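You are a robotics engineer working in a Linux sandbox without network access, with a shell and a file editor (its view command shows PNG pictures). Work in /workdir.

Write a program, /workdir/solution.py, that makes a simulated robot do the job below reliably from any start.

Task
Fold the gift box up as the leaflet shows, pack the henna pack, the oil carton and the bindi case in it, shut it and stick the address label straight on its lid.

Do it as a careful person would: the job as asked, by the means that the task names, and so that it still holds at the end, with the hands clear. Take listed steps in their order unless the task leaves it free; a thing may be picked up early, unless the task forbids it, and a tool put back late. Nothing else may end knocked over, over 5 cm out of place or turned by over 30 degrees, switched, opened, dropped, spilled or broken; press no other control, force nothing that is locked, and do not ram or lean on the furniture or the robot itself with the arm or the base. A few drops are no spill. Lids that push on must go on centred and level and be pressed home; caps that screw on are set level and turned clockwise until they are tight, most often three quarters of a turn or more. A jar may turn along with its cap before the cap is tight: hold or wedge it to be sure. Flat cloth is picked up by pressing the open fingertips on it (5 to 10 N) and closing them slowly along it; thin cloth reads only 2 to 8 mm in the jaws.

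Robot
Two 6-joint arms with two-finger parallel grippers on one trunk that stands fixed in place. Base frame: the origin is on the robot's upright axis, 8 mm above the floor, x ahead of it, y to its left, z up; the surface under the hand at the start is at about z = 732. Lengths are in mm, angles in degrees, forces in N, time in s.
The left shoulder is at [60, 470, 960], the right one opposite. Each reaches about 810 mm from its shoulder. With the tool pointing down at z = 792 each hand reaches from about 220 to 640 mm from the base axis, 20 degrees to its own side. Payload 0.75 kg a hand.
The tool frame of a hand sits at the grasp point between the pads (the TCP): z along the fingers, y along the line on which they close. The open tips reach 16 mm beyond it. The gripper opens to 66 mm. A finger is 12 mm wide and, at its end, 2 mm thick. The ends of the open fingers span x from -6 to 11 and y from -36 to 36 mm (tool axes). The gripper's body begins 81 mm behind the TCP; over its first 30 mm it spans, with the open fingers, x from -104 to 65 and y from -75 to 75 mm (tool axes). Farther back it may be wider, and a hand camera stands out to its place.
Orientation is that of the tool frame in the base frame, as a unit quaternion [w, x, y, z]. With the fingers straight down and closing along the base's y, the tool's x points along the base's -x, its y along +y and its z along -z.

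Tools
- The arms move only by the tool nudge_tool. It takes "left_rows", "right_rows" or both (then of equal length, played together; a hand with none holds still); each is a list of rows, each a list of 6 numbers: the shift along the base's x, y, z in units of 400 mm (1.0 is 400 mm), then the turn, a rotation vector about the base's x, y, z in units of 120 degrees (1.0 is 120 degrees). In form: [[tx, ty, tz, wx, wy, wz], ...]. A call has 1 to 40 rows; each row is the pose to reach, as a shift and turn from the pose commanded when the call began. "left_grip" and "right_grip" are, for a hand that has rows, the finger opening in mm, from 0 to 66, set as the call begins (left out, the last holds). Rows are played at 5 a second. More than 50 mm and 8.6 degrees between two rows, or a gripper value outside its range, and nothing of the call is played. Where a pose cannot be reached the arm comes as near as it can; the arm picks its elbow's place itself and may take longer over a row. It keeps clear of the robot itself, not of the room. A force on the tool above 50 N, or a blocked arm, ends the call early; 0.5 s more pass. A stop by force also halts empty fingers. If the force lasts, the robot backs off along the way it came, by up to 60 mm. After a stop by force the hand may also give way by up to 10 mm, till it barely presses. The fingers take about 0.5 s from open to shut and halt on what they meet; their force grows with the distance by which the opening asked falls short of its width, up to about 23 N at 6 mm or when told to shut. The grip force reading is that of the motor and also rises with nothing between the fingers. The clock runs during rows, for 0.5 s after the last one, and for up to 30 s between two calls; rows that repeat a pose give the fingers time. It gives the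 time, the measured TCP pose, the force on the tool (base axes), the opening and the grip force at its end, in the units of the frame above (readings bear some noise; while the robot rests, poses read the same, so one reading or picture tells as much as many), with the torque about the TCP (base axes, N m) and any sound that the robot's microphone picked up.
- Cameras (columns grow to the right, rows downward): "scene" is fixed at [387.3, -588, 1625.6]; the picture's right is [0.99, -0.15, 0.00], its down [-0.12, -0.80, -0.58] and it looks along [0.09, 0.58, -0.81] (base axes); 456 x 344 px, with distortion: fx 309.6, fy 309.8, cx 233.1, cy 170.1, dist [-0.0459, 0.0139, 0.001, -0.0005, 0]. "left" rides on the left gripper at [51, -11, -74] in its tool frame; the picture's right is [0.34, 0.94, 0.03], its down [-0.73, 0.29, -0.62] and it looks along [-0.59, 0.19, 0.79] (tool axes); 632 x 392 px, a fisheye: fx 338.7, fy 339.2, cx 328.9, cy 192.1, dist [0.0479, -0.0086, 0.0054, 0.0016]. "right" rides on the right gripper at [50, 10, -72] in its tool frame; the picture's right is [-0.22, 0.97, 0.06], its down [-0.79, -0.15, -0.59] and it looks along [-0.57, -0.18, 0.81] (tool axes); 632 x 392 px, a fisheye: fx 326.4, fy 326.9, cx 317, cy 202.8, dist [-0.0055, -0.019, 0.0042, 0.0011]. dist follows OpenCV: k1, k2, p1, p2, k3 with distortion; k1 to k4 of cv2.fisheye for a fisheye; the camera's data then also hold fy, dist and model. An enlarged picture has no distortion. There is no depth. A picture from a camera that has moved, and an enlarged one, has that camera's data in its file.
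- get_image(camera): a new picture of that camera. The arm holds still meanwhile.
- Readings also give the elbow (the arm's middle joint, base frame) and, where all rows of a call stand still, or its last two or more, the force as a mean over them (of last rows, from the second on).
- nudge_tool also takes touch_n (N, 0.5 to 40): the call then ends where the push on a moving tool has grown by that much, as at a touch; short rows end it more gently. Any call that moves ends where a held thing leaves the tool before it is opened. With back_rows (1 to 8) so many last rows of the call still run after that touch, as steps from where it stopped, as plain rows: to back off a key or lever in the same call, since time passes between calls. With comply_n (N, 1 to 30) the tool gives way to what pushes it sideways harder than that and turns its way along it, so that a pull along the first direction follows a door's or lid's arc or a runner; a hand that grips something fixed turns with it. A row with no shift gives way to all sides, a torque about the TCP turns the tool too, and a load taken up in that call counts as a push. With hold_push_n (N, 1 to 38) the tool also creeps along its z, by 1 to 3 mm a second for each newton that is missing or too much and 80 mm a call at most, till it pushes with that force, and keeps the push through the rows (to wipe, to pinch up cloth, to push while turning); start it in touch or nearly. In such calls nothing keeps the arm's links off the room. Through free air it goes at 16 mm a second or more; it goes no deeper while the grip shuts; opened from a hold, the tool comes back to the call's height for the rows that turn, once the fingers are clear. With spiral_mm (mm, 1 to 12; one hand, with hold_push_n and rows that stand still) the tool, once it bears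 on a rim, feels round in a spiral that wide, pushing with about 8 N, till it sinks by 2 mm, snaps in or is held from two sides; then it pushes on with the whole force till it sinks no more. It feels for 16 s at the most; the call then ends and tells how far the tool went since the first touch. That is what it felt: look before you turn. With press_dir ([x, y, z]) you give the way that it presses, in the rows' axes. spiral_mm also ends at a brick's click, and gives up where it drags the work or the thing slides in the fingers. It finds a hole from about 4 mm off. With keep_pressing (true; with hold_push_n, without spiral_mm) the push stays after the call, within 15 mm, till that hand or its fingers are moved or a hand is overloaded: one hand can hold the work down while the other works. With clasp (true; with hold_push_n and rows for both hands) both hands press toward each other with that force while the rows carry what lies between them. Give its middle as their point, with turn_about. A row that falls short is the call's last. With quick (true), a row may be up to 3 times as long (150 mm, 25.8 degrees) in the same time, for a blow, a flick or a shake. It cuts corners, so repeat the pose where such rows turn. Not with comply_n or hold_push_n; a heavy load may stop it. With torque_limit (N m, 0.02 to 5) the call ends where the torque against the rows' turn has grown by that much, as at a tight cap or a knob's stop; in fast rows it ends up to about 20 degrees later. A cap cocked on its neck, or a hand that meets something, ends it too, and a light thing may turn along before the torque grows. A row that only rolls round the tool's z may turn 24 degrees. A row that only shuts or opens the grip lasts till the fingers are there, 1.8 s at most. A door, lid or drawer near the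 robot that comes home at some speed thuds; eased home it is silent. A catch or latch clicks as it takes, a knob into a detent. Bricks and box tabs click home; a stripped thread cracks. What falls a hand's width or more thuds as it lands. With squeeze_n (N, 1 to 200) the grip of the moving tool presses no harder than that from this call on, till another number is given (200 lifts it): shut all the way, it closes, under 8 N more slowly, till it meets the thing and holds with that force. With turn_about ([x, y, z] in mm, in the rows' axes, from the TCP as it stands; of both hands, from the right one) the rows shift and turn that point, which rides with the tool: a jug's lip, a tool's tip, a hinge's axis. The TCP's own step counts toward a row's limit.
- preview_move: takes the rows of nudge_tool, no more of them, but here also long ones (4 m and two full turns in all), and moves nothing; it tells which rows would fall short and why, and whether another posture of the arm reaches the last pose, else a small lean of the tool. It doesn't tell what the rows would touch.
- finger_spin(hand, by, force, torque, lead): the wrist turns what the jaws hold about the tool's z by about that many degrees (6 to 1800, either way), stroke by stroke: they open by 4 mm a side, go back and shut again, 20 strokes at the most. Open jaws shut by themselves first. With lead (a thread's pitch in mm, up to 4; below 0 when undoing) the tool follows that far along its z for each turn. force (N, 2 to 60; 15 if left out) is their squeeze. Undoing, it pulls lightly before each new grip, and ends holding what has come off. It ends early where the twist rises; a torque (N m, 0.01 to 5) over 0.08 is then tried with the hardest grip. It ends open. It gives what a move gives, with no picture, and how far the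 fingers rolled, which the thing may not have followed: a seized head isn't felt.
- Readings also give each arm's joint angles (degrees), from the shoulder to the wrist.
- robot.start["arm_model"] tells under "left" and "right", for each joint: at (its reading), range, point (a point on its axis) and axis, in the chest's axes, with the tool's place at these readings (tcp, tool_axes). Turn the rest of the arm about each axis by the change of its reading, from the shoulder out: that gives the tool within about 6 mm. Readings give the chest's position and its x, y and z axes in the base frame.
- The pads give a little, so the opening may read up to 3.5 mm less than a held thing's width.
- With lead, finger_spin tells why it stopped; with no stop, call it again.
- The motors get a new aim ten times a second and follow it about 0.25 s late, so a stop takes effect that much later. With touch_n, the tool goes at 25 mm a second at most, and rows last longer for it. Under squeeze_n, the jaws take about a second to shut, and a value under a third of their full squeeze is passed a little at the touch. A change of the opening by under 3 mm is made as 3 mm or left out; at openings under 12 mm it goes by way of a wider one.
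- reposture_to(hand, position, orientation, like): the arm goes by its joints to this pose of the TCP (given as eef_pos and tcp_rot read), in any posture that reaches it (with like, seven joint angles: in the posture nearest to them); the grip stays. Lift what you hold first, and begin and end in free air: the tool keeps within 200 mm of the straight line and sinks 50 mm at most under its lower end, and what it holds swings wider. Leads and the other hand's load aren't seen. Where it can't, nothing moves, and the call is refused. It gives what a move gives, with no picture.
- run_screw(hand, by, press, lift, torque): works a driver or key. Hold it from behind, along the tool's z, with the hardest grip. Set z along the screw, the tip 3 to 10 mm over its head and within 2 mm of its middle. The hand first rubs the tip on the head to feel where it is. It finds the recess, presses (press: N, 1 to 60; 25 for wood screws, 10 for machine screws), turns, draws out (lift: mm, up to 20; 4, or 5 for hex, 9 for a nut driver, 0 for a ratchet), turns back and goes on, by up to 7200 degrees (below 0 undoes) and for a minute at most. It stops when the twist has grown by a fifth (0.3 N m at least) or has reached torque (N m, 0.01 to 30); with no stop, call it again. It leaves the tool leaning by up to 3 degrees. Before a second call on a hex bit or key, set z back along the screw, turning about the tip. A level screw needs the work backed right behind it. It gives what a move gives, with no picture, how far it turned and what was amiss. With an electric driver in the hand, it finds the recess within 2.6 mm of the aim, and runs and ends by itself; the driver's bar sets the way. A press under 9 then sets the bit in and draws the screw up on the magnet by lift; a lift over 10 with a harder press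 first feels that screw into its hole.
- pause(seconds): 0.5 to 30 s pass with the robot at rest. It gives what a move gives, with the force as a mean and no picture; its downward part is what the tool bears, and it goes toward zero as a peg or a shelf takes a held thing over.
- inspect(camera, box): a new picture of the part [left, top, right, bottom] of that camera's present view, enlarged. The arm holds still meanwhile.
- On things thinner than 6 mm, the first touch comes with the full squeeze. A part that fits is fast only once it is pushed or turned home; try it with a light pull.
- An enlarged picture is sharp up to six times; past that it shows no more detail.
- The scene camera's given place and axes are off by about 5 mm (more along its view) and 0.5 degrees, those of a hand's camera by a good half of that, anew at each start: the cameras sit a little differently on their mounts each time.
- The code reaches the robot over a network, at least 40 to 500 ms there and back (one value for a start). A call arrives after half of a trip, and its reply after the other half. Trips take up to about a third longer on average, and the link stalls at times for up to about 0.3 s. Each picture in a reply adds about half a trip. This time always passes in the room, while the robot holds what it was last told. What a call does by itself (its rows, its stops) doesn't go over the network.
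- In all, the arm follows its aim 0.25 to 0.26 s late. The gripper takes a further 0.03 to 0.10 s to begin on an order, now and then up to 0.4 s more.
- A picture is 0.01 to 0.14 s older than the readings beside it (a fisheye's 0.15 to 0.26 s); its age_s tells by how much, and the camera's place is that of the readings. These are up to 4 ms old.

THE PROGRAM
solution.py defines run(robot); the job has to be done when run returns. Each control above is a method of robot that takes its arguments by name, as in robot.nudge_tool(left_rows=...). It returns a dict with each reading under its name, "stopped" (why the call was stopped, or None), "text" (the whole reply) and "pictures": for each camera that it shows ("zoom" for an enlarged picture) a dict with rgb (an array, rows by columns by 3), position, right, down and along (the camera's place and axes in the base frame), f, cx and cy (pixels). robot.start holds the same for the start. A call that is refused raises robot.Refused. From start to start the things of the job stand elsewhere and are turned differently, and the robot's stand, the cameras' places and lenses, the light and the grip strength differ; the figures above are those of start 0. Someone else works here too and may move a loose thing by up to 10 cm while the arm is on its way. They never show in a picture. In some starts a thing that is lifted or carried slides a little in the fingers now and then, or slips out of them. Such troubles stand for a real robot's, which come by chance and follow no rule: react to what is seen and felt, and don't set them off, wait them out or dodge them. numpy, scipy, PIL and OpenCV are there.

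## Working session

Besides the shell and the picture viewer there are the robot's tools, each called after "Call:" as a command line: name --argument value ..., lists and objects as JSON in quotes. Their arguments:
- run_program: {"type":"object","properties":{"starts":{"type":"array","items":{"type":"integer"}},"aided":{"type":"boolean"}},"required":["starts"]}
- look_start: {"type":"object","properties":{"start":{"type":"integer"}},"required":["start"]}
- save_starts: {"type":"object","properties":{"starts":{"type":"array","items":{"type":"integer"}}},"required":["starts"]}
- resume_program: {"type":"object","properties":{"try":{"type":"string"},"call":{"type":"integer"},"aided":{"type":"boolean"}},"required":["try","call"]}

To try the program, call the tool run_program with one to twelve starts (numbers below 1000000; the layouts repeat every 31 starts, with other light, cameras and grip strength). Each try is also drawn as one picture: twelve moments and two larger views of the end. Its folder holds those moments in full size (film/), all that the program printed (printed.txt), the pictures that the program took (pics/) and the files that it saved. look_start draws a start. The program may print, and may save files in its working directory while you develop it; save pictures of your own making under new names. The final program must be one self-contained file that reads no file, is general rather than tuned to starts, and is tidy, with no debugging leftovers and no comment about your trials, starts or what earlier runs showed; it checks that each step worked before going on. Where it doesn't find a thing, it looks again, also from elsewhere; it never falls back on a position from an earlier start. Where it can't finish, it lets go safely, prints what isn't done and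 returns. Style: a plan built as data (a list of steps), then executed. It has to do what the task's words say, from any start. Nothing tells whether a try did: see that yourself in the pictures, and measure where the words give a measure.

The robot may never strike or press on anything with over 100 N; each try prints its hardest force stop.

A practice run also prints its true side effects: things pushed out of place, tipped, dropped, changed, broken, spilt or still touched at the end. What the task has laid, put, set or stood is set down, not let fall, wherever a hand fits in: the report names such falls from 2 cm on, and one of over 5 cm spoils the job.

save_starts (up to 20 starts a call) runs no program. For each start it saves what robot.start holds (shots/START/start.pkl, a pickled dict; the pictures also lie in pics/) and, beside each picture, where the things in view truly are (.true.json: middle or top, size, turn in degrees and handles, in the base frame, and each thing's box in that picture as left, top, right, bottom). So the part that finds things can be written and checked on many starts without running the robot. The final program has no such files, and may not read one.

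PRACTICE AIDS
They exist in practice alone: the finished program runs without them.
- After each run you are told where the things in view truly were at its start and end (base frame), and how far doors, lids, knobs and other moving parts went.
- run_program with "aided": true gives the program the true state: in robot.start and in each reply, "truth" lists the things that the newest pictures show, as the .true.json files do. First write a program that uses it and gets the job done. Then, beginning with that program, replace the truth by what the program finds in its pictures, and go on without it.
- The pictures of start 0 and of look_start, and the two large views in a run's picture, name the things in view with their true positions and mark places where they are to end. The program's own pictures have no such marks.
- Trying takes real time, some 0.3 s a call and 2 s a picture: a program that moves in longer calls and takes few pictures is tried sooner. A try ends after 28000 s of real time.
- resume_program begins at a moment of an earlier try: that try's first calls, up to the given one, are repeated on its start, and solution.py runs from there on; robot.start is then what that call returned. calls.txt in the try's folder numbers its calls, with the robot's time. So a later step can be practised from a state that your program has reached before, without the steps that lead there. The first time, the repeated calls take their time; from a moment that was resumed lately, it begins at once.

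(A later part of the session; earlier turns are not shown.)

```bash
cd /workdir && wc -l src/* && ./S 090
```

```text
  166 src/10_geometry.py
  204 src/20_motion.py
  190 src/30_vision.py
   40 src/35_model.py
  104 src/37_track.py
  101 src/38_things.py
   90 src/40_calibrate.py
   17 src/45_needs.py
  138 src/50_job.py
   95 src/52_look.py
   70 src/54_place.py
  263 src/56_fold.py
  214 src/60_pack.py
   72 src/65_label.py
   83 src/70_plan.py
 1847 total
== 090_start39 s6 call 174 t 329 cpu 17
CHECK FAILED make room to fold
CHECK FAILED raise the front wall
CHECK FAILED raise the front wall
CHECK FAILED raise the back wall
CHECK FAILED raise the back wall
CHECK FAILED raise the back wall
CHECK FAILED raise the back wall
FAILED 6 Traceback (most recent call last):
== 090_start40 s27 call 662 t 1569 cpu 59
CHECK FAILED make room to fold
== 090_start43 s27 call 629 t 1422 cpu 55
== 090_start45 s15 call 328 t 750 cpu 31
CHECK FAILED make room to fold
FAILED 15 Traceback (most recent call last):
== 090_start46 s24 call 577 t 1239 cpu 51
CHECK FAILED make room to fold
CHECK FAILED shut the lid
CHECK FAILED shut the lid
FAILED 24 Traceback (most recent call last):
== 090_start49 s27 call 646 t 1542 cpu 57
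== 090_start50 s27 call 627 t 1376 cpu 55
== 090_start62 s27 call 642 t 1350 cpu 55
CHECK FAILED raise the back wall
== 090_start63 s27 call 654 t 1414 cpu 57
== 090_start64 s27 call 643 t 1618 cpu 56
== 090_start65 s3 call 67 t 102 cpu 5
CHECK FAILED make room to fold
CHECK FAILED make room to fold
CHECK FAILED make room to fold
CHECK FAILED make room to fold
CHECK FAILED make room to fold
CHECK FAILED make room to fold
FAILED 3 Traceback (most recent call last):
== 090_start75 s27 call 646 t 1522 cpu 57
20:56
```

```bash
cd /workdir && wc -c src/* && cat src/20_motion.py src/50_job.py
```

```text
 4612 src/10_geometry.py
10396 src/20_motion.py
 9502 src/30_vision.py
 2181 src/35_model.py
 5744 src/37_track.py
 5643 src/38_things.py
 4141 src/40_calibrate.py
 1364 src/45_needs.py
 5872 src/50_job.py
 5446 src/52_look.py
 4768 src/54_place.py
15145 src/56_fold.py
11984 src/60_pack.py
 4593 src/65_label.py
 3557 src/70_plan.py
94948 total

# ---------------------------------------------------------------- motion

# Boxes round the fingers, the rail, the camera, its mount and the wrist, in the fingertips' frame.
HAND_PARTS = np.array([((-19, -50, -40), (16, 50, 0)), ((-29, -61, -90), (27, 61, -40)), ((-38, -78, -120), (20, 78, -90)),
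                       ((35, -30, -125), (65, 30, -86)), ((-110, -24, -155), (-40, 24, -110)), ((-32, -32, -245), (32, 32, -120))])
BODY = np.array([(x, y, z) for y in range(-660, 661, 15)
                 for x, z in ((80, 888), (110, 888), (140, 888), (171, 888), (171, 860), (171, 830), (171, 800))], float)


def clearance(tip, points, load=0.0):
    """How far a hand, with a load of that length across its fingertips, keeps from the nearest of some points."""
    parts = np.concatenate([HAND_PARTS, [((-load / 2 - 5, -25, -30), (load / 2 + 5, 25, 20))]]) if load else HAND_PARTS
    points = apply(invert(tip), points)[:, None]
    return np.maximum(parts[:, 0] - points, points - parts[:, 1]).max(-1).min()


def finger_shapes(width):
    """Points round each finger, in the fingertips' frame."""
    ends = [[(x, y + width / 2, z) for x in xs for y in (-1, thick)] for xs, thick, z in (((-6, 11), 3, 1), ((-25, 19), 24, -55))]
    points = np.linspace(*ends, 5).reshape(-1, 3)
    return points, points * (1, -1, 1)


class Arm:
    """One arm: where its fingertips truly are, and what to command to get them somewhere."""

    SAG = vec(0, -0.15, -0.13, -0.55, -0.4, 0)
    FRICTION = vec(0.28, 0.7, 0.38, 0.1, 0.1, 0.3)
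    COMPLIANCE = vec(0.6, 0.21, 0.26, 0.85, 0.5, 1.5)
    push = np.zeros(3)
    lead = np.zeros(6)
    trims = 12

    def __init__(self, hand, reply):
        self.hand = hand
        self.offset, self.flex, self.shift = np.zeros(6), np.zeros(6), np.zeros(3)
        self.sag, self.friction = self.SAG.copy(), self.FRICTION.copy()
        self.heading = np.zeros(6)
        self.history = []
        self.read(reply)
        self.aim = self.q.copy()
        self.command = forward(hand, self.motor_angles(self.q, self.heading))[0], DOWN

    def read(self, reply):
        self.q = inverse(self.hand, read_pose(reply, self.hand))
        self.width = reply[self.hand + "_width"]

    def tip_at(self, q):
        p, r = forward(self.hand, q + self.offset + self.flex * gravity_load(self.hand, q))
        return p + self.shift + TCP_TO_TIP * r[:, 2], r

    @property
    def tip(self):
        return self.tip_at(self.q)

    @property
    def goal(self):
        return self.tip_at(self.aim)

    def joints_for(self, tip):
        q = inverse(self.hand, (tip[0] - self.shift - TCP_TO_TIP * tip[1][:, 2], tip[1])) - self.offset
        return q - self.flex * gravity_load(self.hand, q - self.flex * gravity_load(self.hand, q))

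    def reaches(self, tip, margin=0.0):
        q = self.joints_for(tip)
        return bool(np.all(q > JOINT_LOW + margin) and np.all(q < JOINT_HIGH - margin))

    def within_reach(self, tip):
        """A pose itself or, if it lies just past a joint's limit, its place at the nearest attitude that the arm can take."""
        def misfit(q):
            position, rotation = self.tip_at(q)
            return np.r_[10 * (position - tip[0]), turn_of(rotation @ tip[1].T)]

        if self.reaches(tip):
            return tip
        limits = JOINT_LOW + 0.1, JOINT_HIGH - 0.1
        fit = least_squares(misfit, np.clip(self.joints_for(tip), *limits), bounds=limits, max_nfev=30)
        if np.linalg.norm(fit.fun) > 6:
            raise Failed(f"the {self.hand} hand cannot reach along its path")
        return self.tip_at(fit.x)

    def motor_angles(self, q, heading):
        return q + self.sag * gravity_load(self.hand, q) + self.friction * heading

    def rows_for(self, steps):
        """Rows that lead the joints by their sag, their friction and the push wanted at each pose."""
        origin, rows = self.command, []
        for tip, self.push in steps:
            q = self.joints_for(tip)
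            _, points, axes = chain(self.hand, q)
            lead = self.COMPLIANCE * np.sum(np.cross(tip[0] - points, self.push) * axes, 1) / 1000
            self.heading = np.clip(self.heading + (q + lead - self.aim - self.lead) / 0.1, -1, 1)
            self.aim, self.lead = q, lead
            wanted = forward(self.hand, self.motor_angles(q, self.heading) + lead)
            stride = np.linalg.norm(wanted[0] - self.command[0]) / 48, np.linalg.norm(turn_of(wanted[1] @ self.command[1].T)) / 8.3
            self.command = blend(self.command, wanted, 1 / max(1, *stride))
            rows.append(np.r_[(self.command[0] - origin[0]) / 400, turn_of(self.command[1] @ origin[1].T) / 120].tolist())
        return rows

    def halt(self):
        """After a stop the robot commands the pose at which the arm stays where it is."""
        self.command = forward(self.hand, self.q + 0.85 * self.sag * gravity_load(self.hand, self.q))
        self.aim, self.push, self.lead, self.heading, self.trims = self.q, np.zeros(3), np.zeros(6), np.zeros(6), 1

    def trim(self):
        """After a move through free air: correct the command's zero by the running mean of the misses."""
        implied = forward(self.hand, self.motor_angles(self.q, self.heading))
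        self.trims = self.trims + 1 if np.linalg.norm(implied[0] - self.command[0]) < 6 else 1
        self.command = blend(self.command, implied, 1 / self.trims)

    def remember(self):
        self.history.append((self.command, self.q, self.heading, gravity_load(self.hand, self.q)))

    def learn_servo(self):
        """Fit sag, friction and the command's zero to the moves remembered in free air."""
        spread = np.r_[[6.0] * 3, [0.3] * 3, 0.001, 0.02, 0.02, 0.1, 0.1, 0.001, 0.3 * self.FRICTION]

        def misfit(x):
            errors = [inverse(self.hand, (p + x[:3], r @ matrix_of(x[3:6]))) - q
                      - (self.SAG + x[6:12]) * load - (self.FRICTION + x[12:]) * heading
                      for (p, r), q, heading, load in self.history]
            return np.r_[(np.array(errors) / vec(0.08, 0.2, 0.2, 0.2, 0.2, 0.2)).ravel(), x / spread]

        x = least_squares(misfit, np.zeros(18), loss="soft_l1", max_nfev=8).x
        self.command = self.command[0] + x[:3], self.command[1] @ matrix_of(x[3:6])
        self.sag, self.friction = self.SAG + x[6:12], self.FRICTION + x[12:]
        self.history = []


class Rig:
    """Both arms, the cameras and the microphone."""

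    heard_click = False

    def __init__(self, robot):
        self.robot = robot
        self.reply = robot.start
        self.arms = {hand: Arm(hand, robot.start) for hand in HANDS}
        self.mounts = {hand: compose(invert(self.arms[hand].tip), camera_pose(robot.start["pictures"][hand]))
                       for hand in HANDS}
        self.given_mounts = dict(self.mounts)

    def spread(self, paths, speed):
        """Each hand's waypoints as one (pose, push) for each row."""
        tips = {hand: [(self.arms[hand].goal, self.arms[hand].push)] for hand in paths}
        for leg in range(max(len(path) for path in paths.values())):
            ends = {}
            for hand, path in paths.items():
                position, rotation, push = (*path[min(leg, len(path) - 1)], np.zeros(3))[:3]
                ends[hand] = *tips[hand][-1], (position, rotation), push
            count = max(max(np.linalg.norm(b[0] - a[0]) / min(speed / 5, 32), np.linalg.norm(g - f) / 5,
                            np.linalg.norm(turn_of(b[1] @ a[1].T)) / min(speed / 10, 5.5)) for a, f, b, g in ends.values())
            count = max(1, int(np.ceil(count - 1e-3)))
            for hand, (a, f, b, g) in ends.items():
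                tips[hand] += [(self.arms[hand].within_reach(blend(a, b, t)), f + t * (g - f)) for t in np.arange(1, count + 1) / count]
        return {hand: poses[1:] for hand, poses in tips.items()}

    def move(self, paths, speed=100.0, grips=None, dwell=0, **options):
        """Lead the fingertips through (position, rotation[, push]) at `speed` mm/s; two paths go in step."""
        tips = {hand: poses + poses[-1:] * dwell for hand, poses in self.spread(paths, speed).items()}
        for first in range(0, len(next(iter(tips.values()))), 40):
            call = {hand + "_rows": self.arms[hand].rows_for(poses[first:first + 40]) for hand, poses in tips.items()}
            call.update({hand + "_grip": float(width) for hand, width in (grips or {}).items() if first == 0})
            self.play(dict(call, **options))
            if self.reply["stopped"]:
                rest = {hand: [(*arm.goal, arm.push)] for hand, arm in self.arms.items()}
                for arm in self.arms.values():
                    arm.halt()
                if "left the tool" not in self.reply["stopped"]:
                    raise Failed("a hand ran into something")
                row = first + int(re.search(r"\d+", self.reply["stopped"]).group())
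                rest.update({hand: [(*pose, push) for pose, push in poses[min(row, len(poses)) - 1:]] for hand, poses in tips.items()})
                return self.move(rest, speed, grips, **options)

    def would_reach(self, hand, pose):
        """Ask the robot whether a hand can go straight to a pose."""
        arm = copy.copy(self.arms[hand])
        if not arm.reaches(pose[:2], 2):
            return False
        rows = arm.rows_for(self.spread({hand: [pose]}, 150)[hand])
        return "fall short" not in self.robot.preview_move(**{hand + "_rows": rows})["text"]

    def play(self, call):
        self.reply = self.robot.nudge_tool(**call)
        for arm in self.arms.values():
            arm.read(self.reply)
        self.heard_click |= "click" in self.reply["text"]
        if "out of reach" in self.reply["text"]:
            raise Failed("a pose was out of reach")

    def grip(self, hand, width, **options):
        self.move({hand: [(*self.arms[hand].goal, self.arms[hand].push)]}, grips={hand: width}, dwell=3, **options)
        return self.arms[hand].width

    def look(self, camera):
        picture = self.robot.get_image(camera=camera)["pictures"][camera]
        pose = compose(self.arms[camera].tip, self.mounts[camera]) if camera in HANDS else camera_pose(picture)
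        view = View(picture, pose)
        for arm in self.arms.values():
            for finger in finger_shapes(arm.width):
                view.hide(apply(arm.tip, finger))
        return view


# ---------------------------------------------------------------- moves in the box's frame

MIRROR = {"left": np.eye(3), "right": np.diag([1.0, -1, 1])}
NO_PUSH = (0, 0, 0)
GRASP_HEIGHT = 5.0
GENTLE_GRIP = 3.5
KEPT_SHARE = 0.6  # of the angle at which a crease was held
LID_MIDDLE, LID_HEIGHT = 2.0, 52.5


def attitude(back=0.0, out=0.0, roll=0.0):
    """A left hand that leans toward the box's front and to its own side.

    At roll 0 it closes along y, at roll -90 along x with its camera on the outer side.
    """
    return matrix_of([-out, -back, 0]) @ rz(roll) @ DOWN


def at(point, rotation, finger=(0, 0, 0), push=NO_PUSH):
    """The waypoint that puts a spot on the fingertips at a point, pushing there."""
    return vec(*point) - rotation @ vec(*finger), rotation, vec(*push)


def nearer_hand(pose):
    return "left" if pose[0][1] > 0 else "right"


def each(hands):
    return (hands,) if hands in HANDS else hands


def sweep(first, last, step=10.0):
    return np.linspace(first, last, int(np.ceil(abs(last - first) / step)) + 1)


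class Hinge:
    """A crease through a point; its panel points one way when flat and another when folded square."""

    def __init__(self, point, flat, square=(0, 0, 1)):
        self.point, self.flat, self.square = vec(*point), vec(*flat), vec(*square)

    def along(self, angle):
        return self.flat * cos(angle) + self.square * sin(angle)

    def onward(self, angle):
        return self.along(angle + 90)

    def behind(self, angle, radius, depth=CARD / 2):
        return self.point + radius * self.along(angle) - depth * self.onward(angle)


class Job:
    """The robot at work. Waypoints are written for the left hand and mirrored for the right one."""

    def __init__(self, rig):
        self.rig, self.arms = rig, rig.arms
        self.box = self.first_place = None
        self.angles = dict.fromkeys(PANELS, 0.0)
        self.things = {}
        self.clicked = set()
        self.slides, self.firmness = 0, 1.0
        self.clings = self.pressed_home = False

    @property
    def near(self):
        return nearer_hand(self.box)

    def placed(self, hand, waypoint, frame=None):
        m, frame, (position, rotation, push) = MIRROR[hand], frame or self.box, waypoint
        return *compose(frame, (m @ position, m @ rotation @ m)), frame[1] @ m @ push

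    def move(self, hands, path, speed=100.0, grip=None, dwell=0, frame=None, **options):
        """Follow waypoints. A hand that holds the box down braces it against the other hand's push."""
        paths = {hand: [self.placed(hand, waypoint, frame) for waypoint in path] for hand in each(hands)}
        grips = None if grip is None else dict.fromkeys(paths, grip)
        for hand, arm in self.arms.items():
            if hand not in paths and arm.push[2] < -20:
                paths[hand] = [(*arm.goal, vec(*-0.7 * push[:2], arm.push[2])) for _, _, push in paths[OTHER[hand]]]
        self.rig.move(paths, speed, grips, dwell, **options)

    def unplaced(self, hand, pose, frame=None):
        m, (position, rotation) = MIRROR[hand], compose(invert(frame or self.box), pose)
        return m @ position, m @ rotation @ m

    def where(self, hand, finger=(0, 0, 0)):
        return apply(self.unplaced(hand, self.arms[hand].tip), finger)

    def wait(self, seconds):
        self.rig.robot.pause(seconds=seconds)

    def rise(self, hand, height):
        position, rotation = self.unplaced(hand, self.arms[hand].goal)
        if position[2] < height:
            self.move(hand, [at(position, rotation), at((*position[:2], height), rotation)], 120)

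    def stand_by(self, hand, roll=-90):
        self.rise(hand, 75)
        self.move(hand, [at((-15, 175, 125), attitude(10, 20, roll))], 150)
        self.arms[hand].trim()

    def is_free(self, hand, tip):
        return self.arms[hand].reaches(tip, 4) and clearance(tip, BODY) > 13

    def can_follow(self, hand, path, frame=None):
        return all(self.is_free(hand, self.placed(hand, waypoint, frame)[:2]) for waypoint in path)

    def obstacles(self):
        """Points on the robot's body and on the box."""
        poses = panel_poses(self.angles).values()
        return np.vstack([BODY] + [apply(compose(self.box, pose), points[::2]) for pose, (points, _) in zip(poses, Edges.RIMS)])

    def travel(self, hand, target, height, grip=None, load=0.0):
        """Go by the joints from above where the hand is to above a pose, over whatever is in the way."""
        arm, top, obstacles = self.arms[hand], self.box[0][2] + height, self.obstacles()
        ends = [arm.joints_for((vec(*position[:2], max(position[2], top)), rotation)) for position, rotation in (arm.goal, target[:2])]
        path = [arm.tip_at(q) for q in np.linspace(*ends, int(np.abs(ends[1] - ends[0]).max() / 5) + 2)]
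        for position, rotation in path:
            position[2] = max(position[2], top)
            while clearance((position, rotation), obstacles, load) < 10:
                position[2] += 10
        for (position, rotation), z in zip(path, ndi.maximum_filter1d([position[2] for position, _ in path], 3)):
            if arm.reaches((vec(*position[:2], z), rotation), 1):
                position[2] = z
        self.rig.move({hand: path}, 160, None if grip is None else {hand: grip})

    def rest(self, hands):
        for hand in each(hands):
            self.travel(hand, rest_pose(hand), 110)

    def draw_back(self):
        """Let go, and take each hand out of the work along its fingers."""
        for hand, arm in self.arms.items():
            position, rotation = arm.tip
            for distance, grips in ((3, None), (4, {hand: min(66, arm.width + 20)}), (45, None)):
                pose = position - distance * rotation[:, 2], rotation
                if arm.reaches(pose):
                    self.rig.move({hand: [pose]}, 60, grips, 1, squeeze_n=200)
```

```bash
cd /workdir && cat src/52_look.py src/54_place.py src/70_plan.py src/45_needs.py
```

```text
    # ------------------------------------------------------------ looking

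    def calibrate(self):
        """Learn both arms' errors and the table's height from pictures of the flat blank."""
        rig = self.rig
        blank = find_blank(rig)
        rig.move({hand: [rest_pose(hand)] for hand in HANDS}, 160)
        shots = {hand: survey_blank(rig, hand, blank) for hand in HANDS}
        if min(map(len, shots.values())) < 7:
            raise Failed("too few pictures show the flat box")
        blank, misses = solve_calibration(rig, shots, blank)
        log("calibration", [len(s) for s in shots.values()], misses.round(1), blank[0], yaw_of(blank))  # DEV
        if np.sum(misses > 1.8) > 3:
            raise Failed("the pictures of the flat box disagree")
        for arm in self.arms.values():
            arm.learn_servo()
        self.box = self.first_place = blank

    def look_round(self, hand, target, distance):
        """Pictures of a place, each from as new a direction as the arm allows."""
        arm, obstacles, choices, rays = self.arms[hand], self.obstacles(), [], [vec(0, 0, 1)]
        bearing = atan2(*(target - shoulder(hand))[1::-1])
        for lean, tilt, roll in itertools.product(range(-30, 50, 15), range(-30, 31, 15), (-110, -70, -30, 10, 50, 90)):
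            tip = viewpoint(self.rig, hand, target, rz(bearing) @ ry(lean) @ rx(tilt) @ rz(roll * SIDE[hand]) @ DOWN, distance)
            q, ray = arm.joints_for(tip), unit(target - compose(tip, self.rig.mounts[hand])[0])
            if (ray[2] < -0.72 and tip[0][2] > self.box[0][2] + 105 and abs(q[3]) < 80
                    and arm.reaches(tip, 9) and clearance(tip, obstacles) > 30):
                choices.append((tip, q, ray))
        while choices:
            merits = [min(45, *(acos(ray @ other) for other in rays)) - 0.3 * acos(-ray[2]) - 0.06 * np.abs(q - arm.q).sum()
                      for _, q, ray in choices]
            tip, _, ray = choices.pop(int(np.argmax(merits)))
            rays.append(ray)
            self.travel(hand, tip, 105, grip=66)
            self.rig.move({hand: [tip]})
            yield self.rig.look(hand)

    def overview(self, hand, y):
        """Two pictures of the table on a hand's own side."""
        self.rest(hand)
        views = []
        for x, lean in ((250, 22), (380, 8)):
            self.rig.move({hand: [(vec(x, y * SIDE[hand], 1030), rz(-20 * SIDE[hand]) @ ry(lean) @ DOWN)]}, 160, {hand: 66}, 1)
            views.append(self.rig.look(hand))
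        return views

    def likely_places(self, hand, name):
        """Where a thing was last seen, where a gift shows on the board, then where pictures from above suggest it."""
        if name in self.things:
            yield self.things.pop(name).pose[0]
        size, bottom = USUAL_SIZES[name], self.box[0][2] + {BOARD: 0, LABEL: FEEDER_HEIGHT}.get(name, USUAL_SIZES[BOARD][2])
        if name not in (BOARD, LABEL):
            board = self.things[BOARD].pose[0]
            yield search_block(itertools.islice(self.look_round(hand, board, 270), 3), name, size, bottom, board, 120).pose[0]
        for y in (340, 220, 430):
            yield search_block(self.overview(hand, y), name, size, bottom, (430, (y - 40) * SIDE[hand]), 280).pose[0]

    def find(self, name):
        hand = "right" if name == LABEL else "left"
        for place in self.likely_places(hand, name):
            views = []
            for view in itertools.islice(self.look_round(hand, place, 300 if name == BOARD else 210), 3):
                views.append(view)
                block = len(views) > 1 and match_block(views, name, self.box[0][2], place)
                if block:
                    self.things[name] = block
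                    return block
        raise Failed(f"the {name} is nowhere to be seen")

    def survey(self, expected):
        """Learn the box's place and its panels' angles from both sides and from the front; gives the pictures."""
        ranges = {name: (0, 110) if name in expected else (angle - 10, angle + 10) for name, angle in self.angles.items()
                  if name in expected or (name in ("front", "back", "lid") and self.angles["back"] > 30)}
        angles = dict(self.angles, **expected)
        for hand in sorted(HANDS, key=lambda hand: -self.where(hand)[2]):
            self.stand_by(hand)
        self.rig.move({hand: [arm.goal] for hand, arm in self.arms.items()}, grips=dict.fromkeys(HANDS, 66), dwell=1)
        views = [self.rig.look(hand) for hand in HANDS]
        for hand in (self.near, OTHER[self.near]):
            self.move(hand, [at((-60, 45, 150), attitude(18, 5, -25))], 150, dwell=1)
            views.append(self.rig.look(hand))
            self.stand_by(hand)
            box, seen = track_box(views, self.box if len(views) == 3 else search_box(views, self.box, angles), angles, ranges)
            evidence = agreement(views, box, seen)
            log('  survey', len(views), '%.0f of %d' % (evidence.sum(), np.count_nonzero(evidence)))  # DEV
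            if evidence.sum() > 0.35 * np.count_nonzero(evidence):
                self.box, self.angles = box, seen
                return views
        raise Failed("the box does not look as it should")

    def stands(self, expected, slack):
        """Whether panels are seen at the angles expected."""
        self.survey(expected)
        return all(abs(self.angles[name] - angle) <= slack for name, angle in expected.items())

    # ------------------------------------------------------------ making room

    def room(self, pose, low, high):
        """How far two sets of points in the box's frame keep from the gift board and from the label feeder."""
        board, feeder = self.things[BOARD], compose(self.things[LABEL].pose, (vec(32, 0, 0), np.eye(3)))
        return min((np.abs(apply(compose(invert(other), pose), points)) - half)[:, :2].max(1).min()
                   for other, half, points in ((board.pose, board.size / 2 + BOARD_RIM, low), (feeder, vec(71, 60, 0), high)))

    def better_place(self, needs):
        """A clearly better place for the box than its present one, or None. A blank that is hard to slide gets more leeway."""
        low, high = (np.vstack([edge_points(outline, 10)[0] * share for share in (0.6, 1)]) for outline in (needs.low, needs.high))
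        footing = [(x, y, 0) for x, y in needs.footing]
        inland = np.array([rz(slant)[:, 0] for slant in sweep(-TABLE_SLANT, TABLE_SLANT, 1)]).T
        table_edges = (apply(self.first_place, edge_points(OUTLINE, 5)[0]) @ inland).min(0)

        def cost(pose):
            (x, y, _), yaw, hand = pose[0], yaw_of(pose), needs.hand or nearer_hand(pose)
            stretch = np.linalg.norm(apply(pose, MIRROR[hand] @ needs.wrist) - shoulder(hand))
            overhang = (table_edges - apply(pose, footing) @ inland).max()
            faults = ((needs.xs[0] - x, 2.5), (x - needs.xs[1], 0.4), (needs.ys[0] - y, 1.5), (y - needs.ys[1], 1.5), (abs(y), 0.05),
                      (abs(yaw), 0.5), (abs(yaw + 2) - 6, 3), (stretch - 565, 1.5), (overhang - 3, 2.5), (14 - self.room(pose, low, high), 3))
            return sum(weight * max(0, fault) for fault, weight in faults)

        best = min(((vec(x, y, self.box[0][2]), rz(yaw)) for x in range(339, 406, 6) for y in range(-100, 101, 5) for yaw in (-12, -8, -4, 0, 4)),
                   key=lambda pose: cost(pose) + 0.1 * abs(pose[0][0] - 375))
        log('  place', best[0], round(yaw_of(best)), 'cost %.0f now %.0f' % (cost(best), cost(self.box)))  # DEV
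        return best if cost(best) + 16 + (0 if self.clicked else 2 * self.slides ** 2) < cost(self.box) else None

    def make_room(self, needs):
        self.survey({})
        start, place = self.box, self.better_place(needs)
        if place:
            (self.drag_box if self.clicked else self.slide_blank)(place)
            self.survey({})
            self.clings |= apart(start, self.box) < 0.35 * apart(start, place)

    def drag_box(self, place):
        """Draw the box to a place by a finished side wall."""
        hand = nearer_hand(blend(self.box, place, 0.5)) if "left" in self.clicked else "right"
        waypoint = self.take_wall(hand, 31)
        self.move(hand, [waypoint], 50, dwell=1, frame=place)
        self.box = place
        self.free_wall(hand)

    def slide_blank(self, place):
        """Slide the flat blank by the roomiest way: under the fingertips or, if it clings to the table, by two notches."""
        start, rim = self.box, edge_points(OUTLINE, 8)[0]
        corners = [blend(start, place, 0.5)] + [(vec(a[0][0], b[0][1], a[0][2]), turned[1])
                                                for a, b in ((start, place), (place, start)) for turned in (start, place)]
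        ways = [[blend(a, b, t) for a, b in ((start, corner), (corner, place)) for t in (0.25, 0.5, 0.75, 1)] for corner in corners]
        way = max(ways, key=lambda way: min(8, *(self.room(pose, rim, rim) for pose in way)))

        def spot(hand, pose, point, force):
            """The hand leans so that the arm stays stretched: a folded arm digs its fingertips in as they slide."""
            point, r, _ = self.placed(hand, at(point, attitude(roll=70)), pose)
            ray = (point - shoulder(hand)) * (1, 1, 0)
            r = matrix_of(np.interp(np.linalg.norm(ray), (510, 650, 730), (8, -29, -44)) * np.cross(UP, unit(ray))) @ r
            return at(point - min(r[2] @ (x, y, 0) for x in (-5, 10) for y in (-2, 2)) * UP, r, push=-force * UP)

        def both(spots, speed, **options):
            self.rig.move({hand: [spot(hand, *values) for values in spots] for hand in HANDS}, speed, **options)

        landing, seat, force = (vec(109, 104, 0), vec(105.5, 88, 0), 5) if self.clings else (vec(30, 125, CARD), vec(30, 125, CARD), 8)
        both([(start, landing + z * UP, 0) for z in (105, 9)], 150, grips=dict.fromkeys(HANDS, 0))
        both([(start, landing, 0), (start, landing, force), (start, seat, force)], 30)
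        both([(pose, seat, force) for pose in way] + [(place, seat, share * force) for share in (1, 0.8, 0.6, 0.4, 0.2, 0)], 45)
        both([(place, seat + z * UP, 0) for z in (5, 72)], 100)
        self.slides += 1
        self.box = place


# ---------------------------------------------------------------- the plan

Step = collections.namedtuple("Step", "title action check tries", defaults=(3,))


def make_plan(job):
    def find(name):
        return Step(f"find the {name}", lambda: job.find(name), lambda: name in job.things, 2)

    def place(title, needs):
        return Step(f"make room to {title}", lambda: job.make_room(needs), lambda: not job.better_place(needs), 6)

    def fold(title, action, angle, slack, *panels):
        return Step(title, action, lambda: job.stands(dict.fromkeys(panels, angle), slack), 4)

    def ears(side):
        return fold(f"fold in the {side} ears", lambda: job.fold_ears(side), 96, 16, f"{side} back ear", f"{side} front ear")

    def pack(name, *slot):
        return Step(f"pack the {name}", lambda: job.pack(name, slot), lambda: job.packed(name), 4)

    return [
        Step("find the flat box", job.calibrate, lambda: job.box is not None),
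        find(BOARD),
        find(LABEL),
        place("fold", FOR_FOLDING),
        fold("raise the front wall", job.raise_front, 42, 25, "front"),
        fold("crease the front wall", job.crease_front, 84, 16, "front"),
        fold("raise the back wall", job.raise_back, 62, 22, "back"),
        fold("crease the back wall", job.crease_back, 84, 16, "back"),
        ears("left"),
        ears("right"),
        fold("square the front and back walls", job.square_walls, 87, 10, "front", "back"),
        fold("raise the right side wall", lambda: job.raise_side("right"), 48, 20, "right outer"),
        Step("roll in the right side wall", job.roll_right_side, lambda: job.side_locked("right")),
        place("fold the left side wall", FOR_LEFT_WALL),
        fold("raise the left side wall", lambda: job.raise_side("left"), 48, 20, "left outer"),
        Step("roll in the left side wall", job.roll_left_side, lambda: job.side_locked("left")),
        place("pack", FOR_PACKING),
        pack(HENNA, 29, 0, -90, 28, 0),
        pack(OIL, -2, -34, -90, 11, 0),
        pack(BINDI, -19, 38, -180, -7, 12),
        place("shut the lid", FOR_SHUTTING),
        fold("bend the lid's wings", job.bend_wings, 76, 15, "left wing", "right wing"),
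        fold("crease the lid's wings", job.crease_wings, 90, 16, "left wing", "right wing"),
        fold("bend the tuck flap", job.bend_flap, 60, 16, "flap"),
        Step("shut the lid", job.shut_lid, job.is_shut, 2),
        Step("peel the label off its feeder", job.peel_label, job.holds_label),
        Step("stick the label on the lid", job.stick_label, job.label_sits, 1),
    ]


def carry_out(job, step):
    for _ in range(step.tries):
        try:
            step.action()
        except Failed as trouble:
            print(f"Trouble at '{step.title}': {trouble}.")
            log('TROUBLE', traceback.format_exc())  # DEV
            job.draw_back()
        if step.check():
            return
        log('CHECK FAILED', step.title)  # DEV
    raise Failed("its check failed")


def run(robot):
    job = Job(Rig(robot))
    plan = make_plan(job)
    try:
        while plan:
            carry_out(job, plan[0])
            plan.pop(0)
        print("The box is folded, packed, shut and labelled.")
    except (Failed, robot.Refused) as trouble:
        print(f"Could not {plan[0].title}: {trouble}. Not done: {'; '.join(step.title for step in plan)}.")
        with contextlib.suppress(Failed, robot.Refused):
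            job.draw_back()
    if job.box:
        with contextlib.suppress(Failed, robot.Refused):
            job.rest(HANDS)

# ---------------------------------------------------------------- what each stage asks of the box's place

# In the box's frame: the outlines that must clear the gift board and the taller label feeder, the points that must lie
# on the table, and the farthest place of a wrist (of the nearer hand, if none is named). Then the box's x and y ranges.
Needs = collections.namedtuple("Needs", "low high footing hand wrist xs ys")
TABLE_SLANT = 14  # the most by which the table's edge, which the blank clears at first, is taken to run askew
FLOOR = both_halves([(-46, 82), (46, 82)])
AROUND_WALLS = both_halves([(-100, 150), (60, 150)])
AROUND_BLANK = [(-115, -200), (-80, -272), (20, -272), (40, -232), (125, -215), (135, -150), (250, -130),
                (250, 130), (135, 150), (125, 215), (30, 260), (-45, 260), (-115, 200)]
FOR_FOLDING = Needs(OUTLINE, AROUND_BLANK, [(-113, 29), (-113, -29), (-30, -205)], None, (115, 66, 195), (369, 380), (-100, 100))
FOR_LEFT_WALL = Needs([(-46, -82), (46, -82), (46, 195), (0, 215), (-45, 215)], AROUND_WALLS,
                      FLOOR + [(-30, 205)], "right", (-55, 85, 280), (360, 390), (-100, 100))
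FOR_PACKING = Needs(both_halves([(-46, 85), (52, 95)]), AROUND_WALLS, FLOOR, "left", (-57, -25, 300), (362, 385), (-60, 40))
FOR_SHUTTING = Needs(FLOOR, AROUND_WALLS, FLOOR, None, (0, 90, 280), (362, 380), (-45, 45))
```

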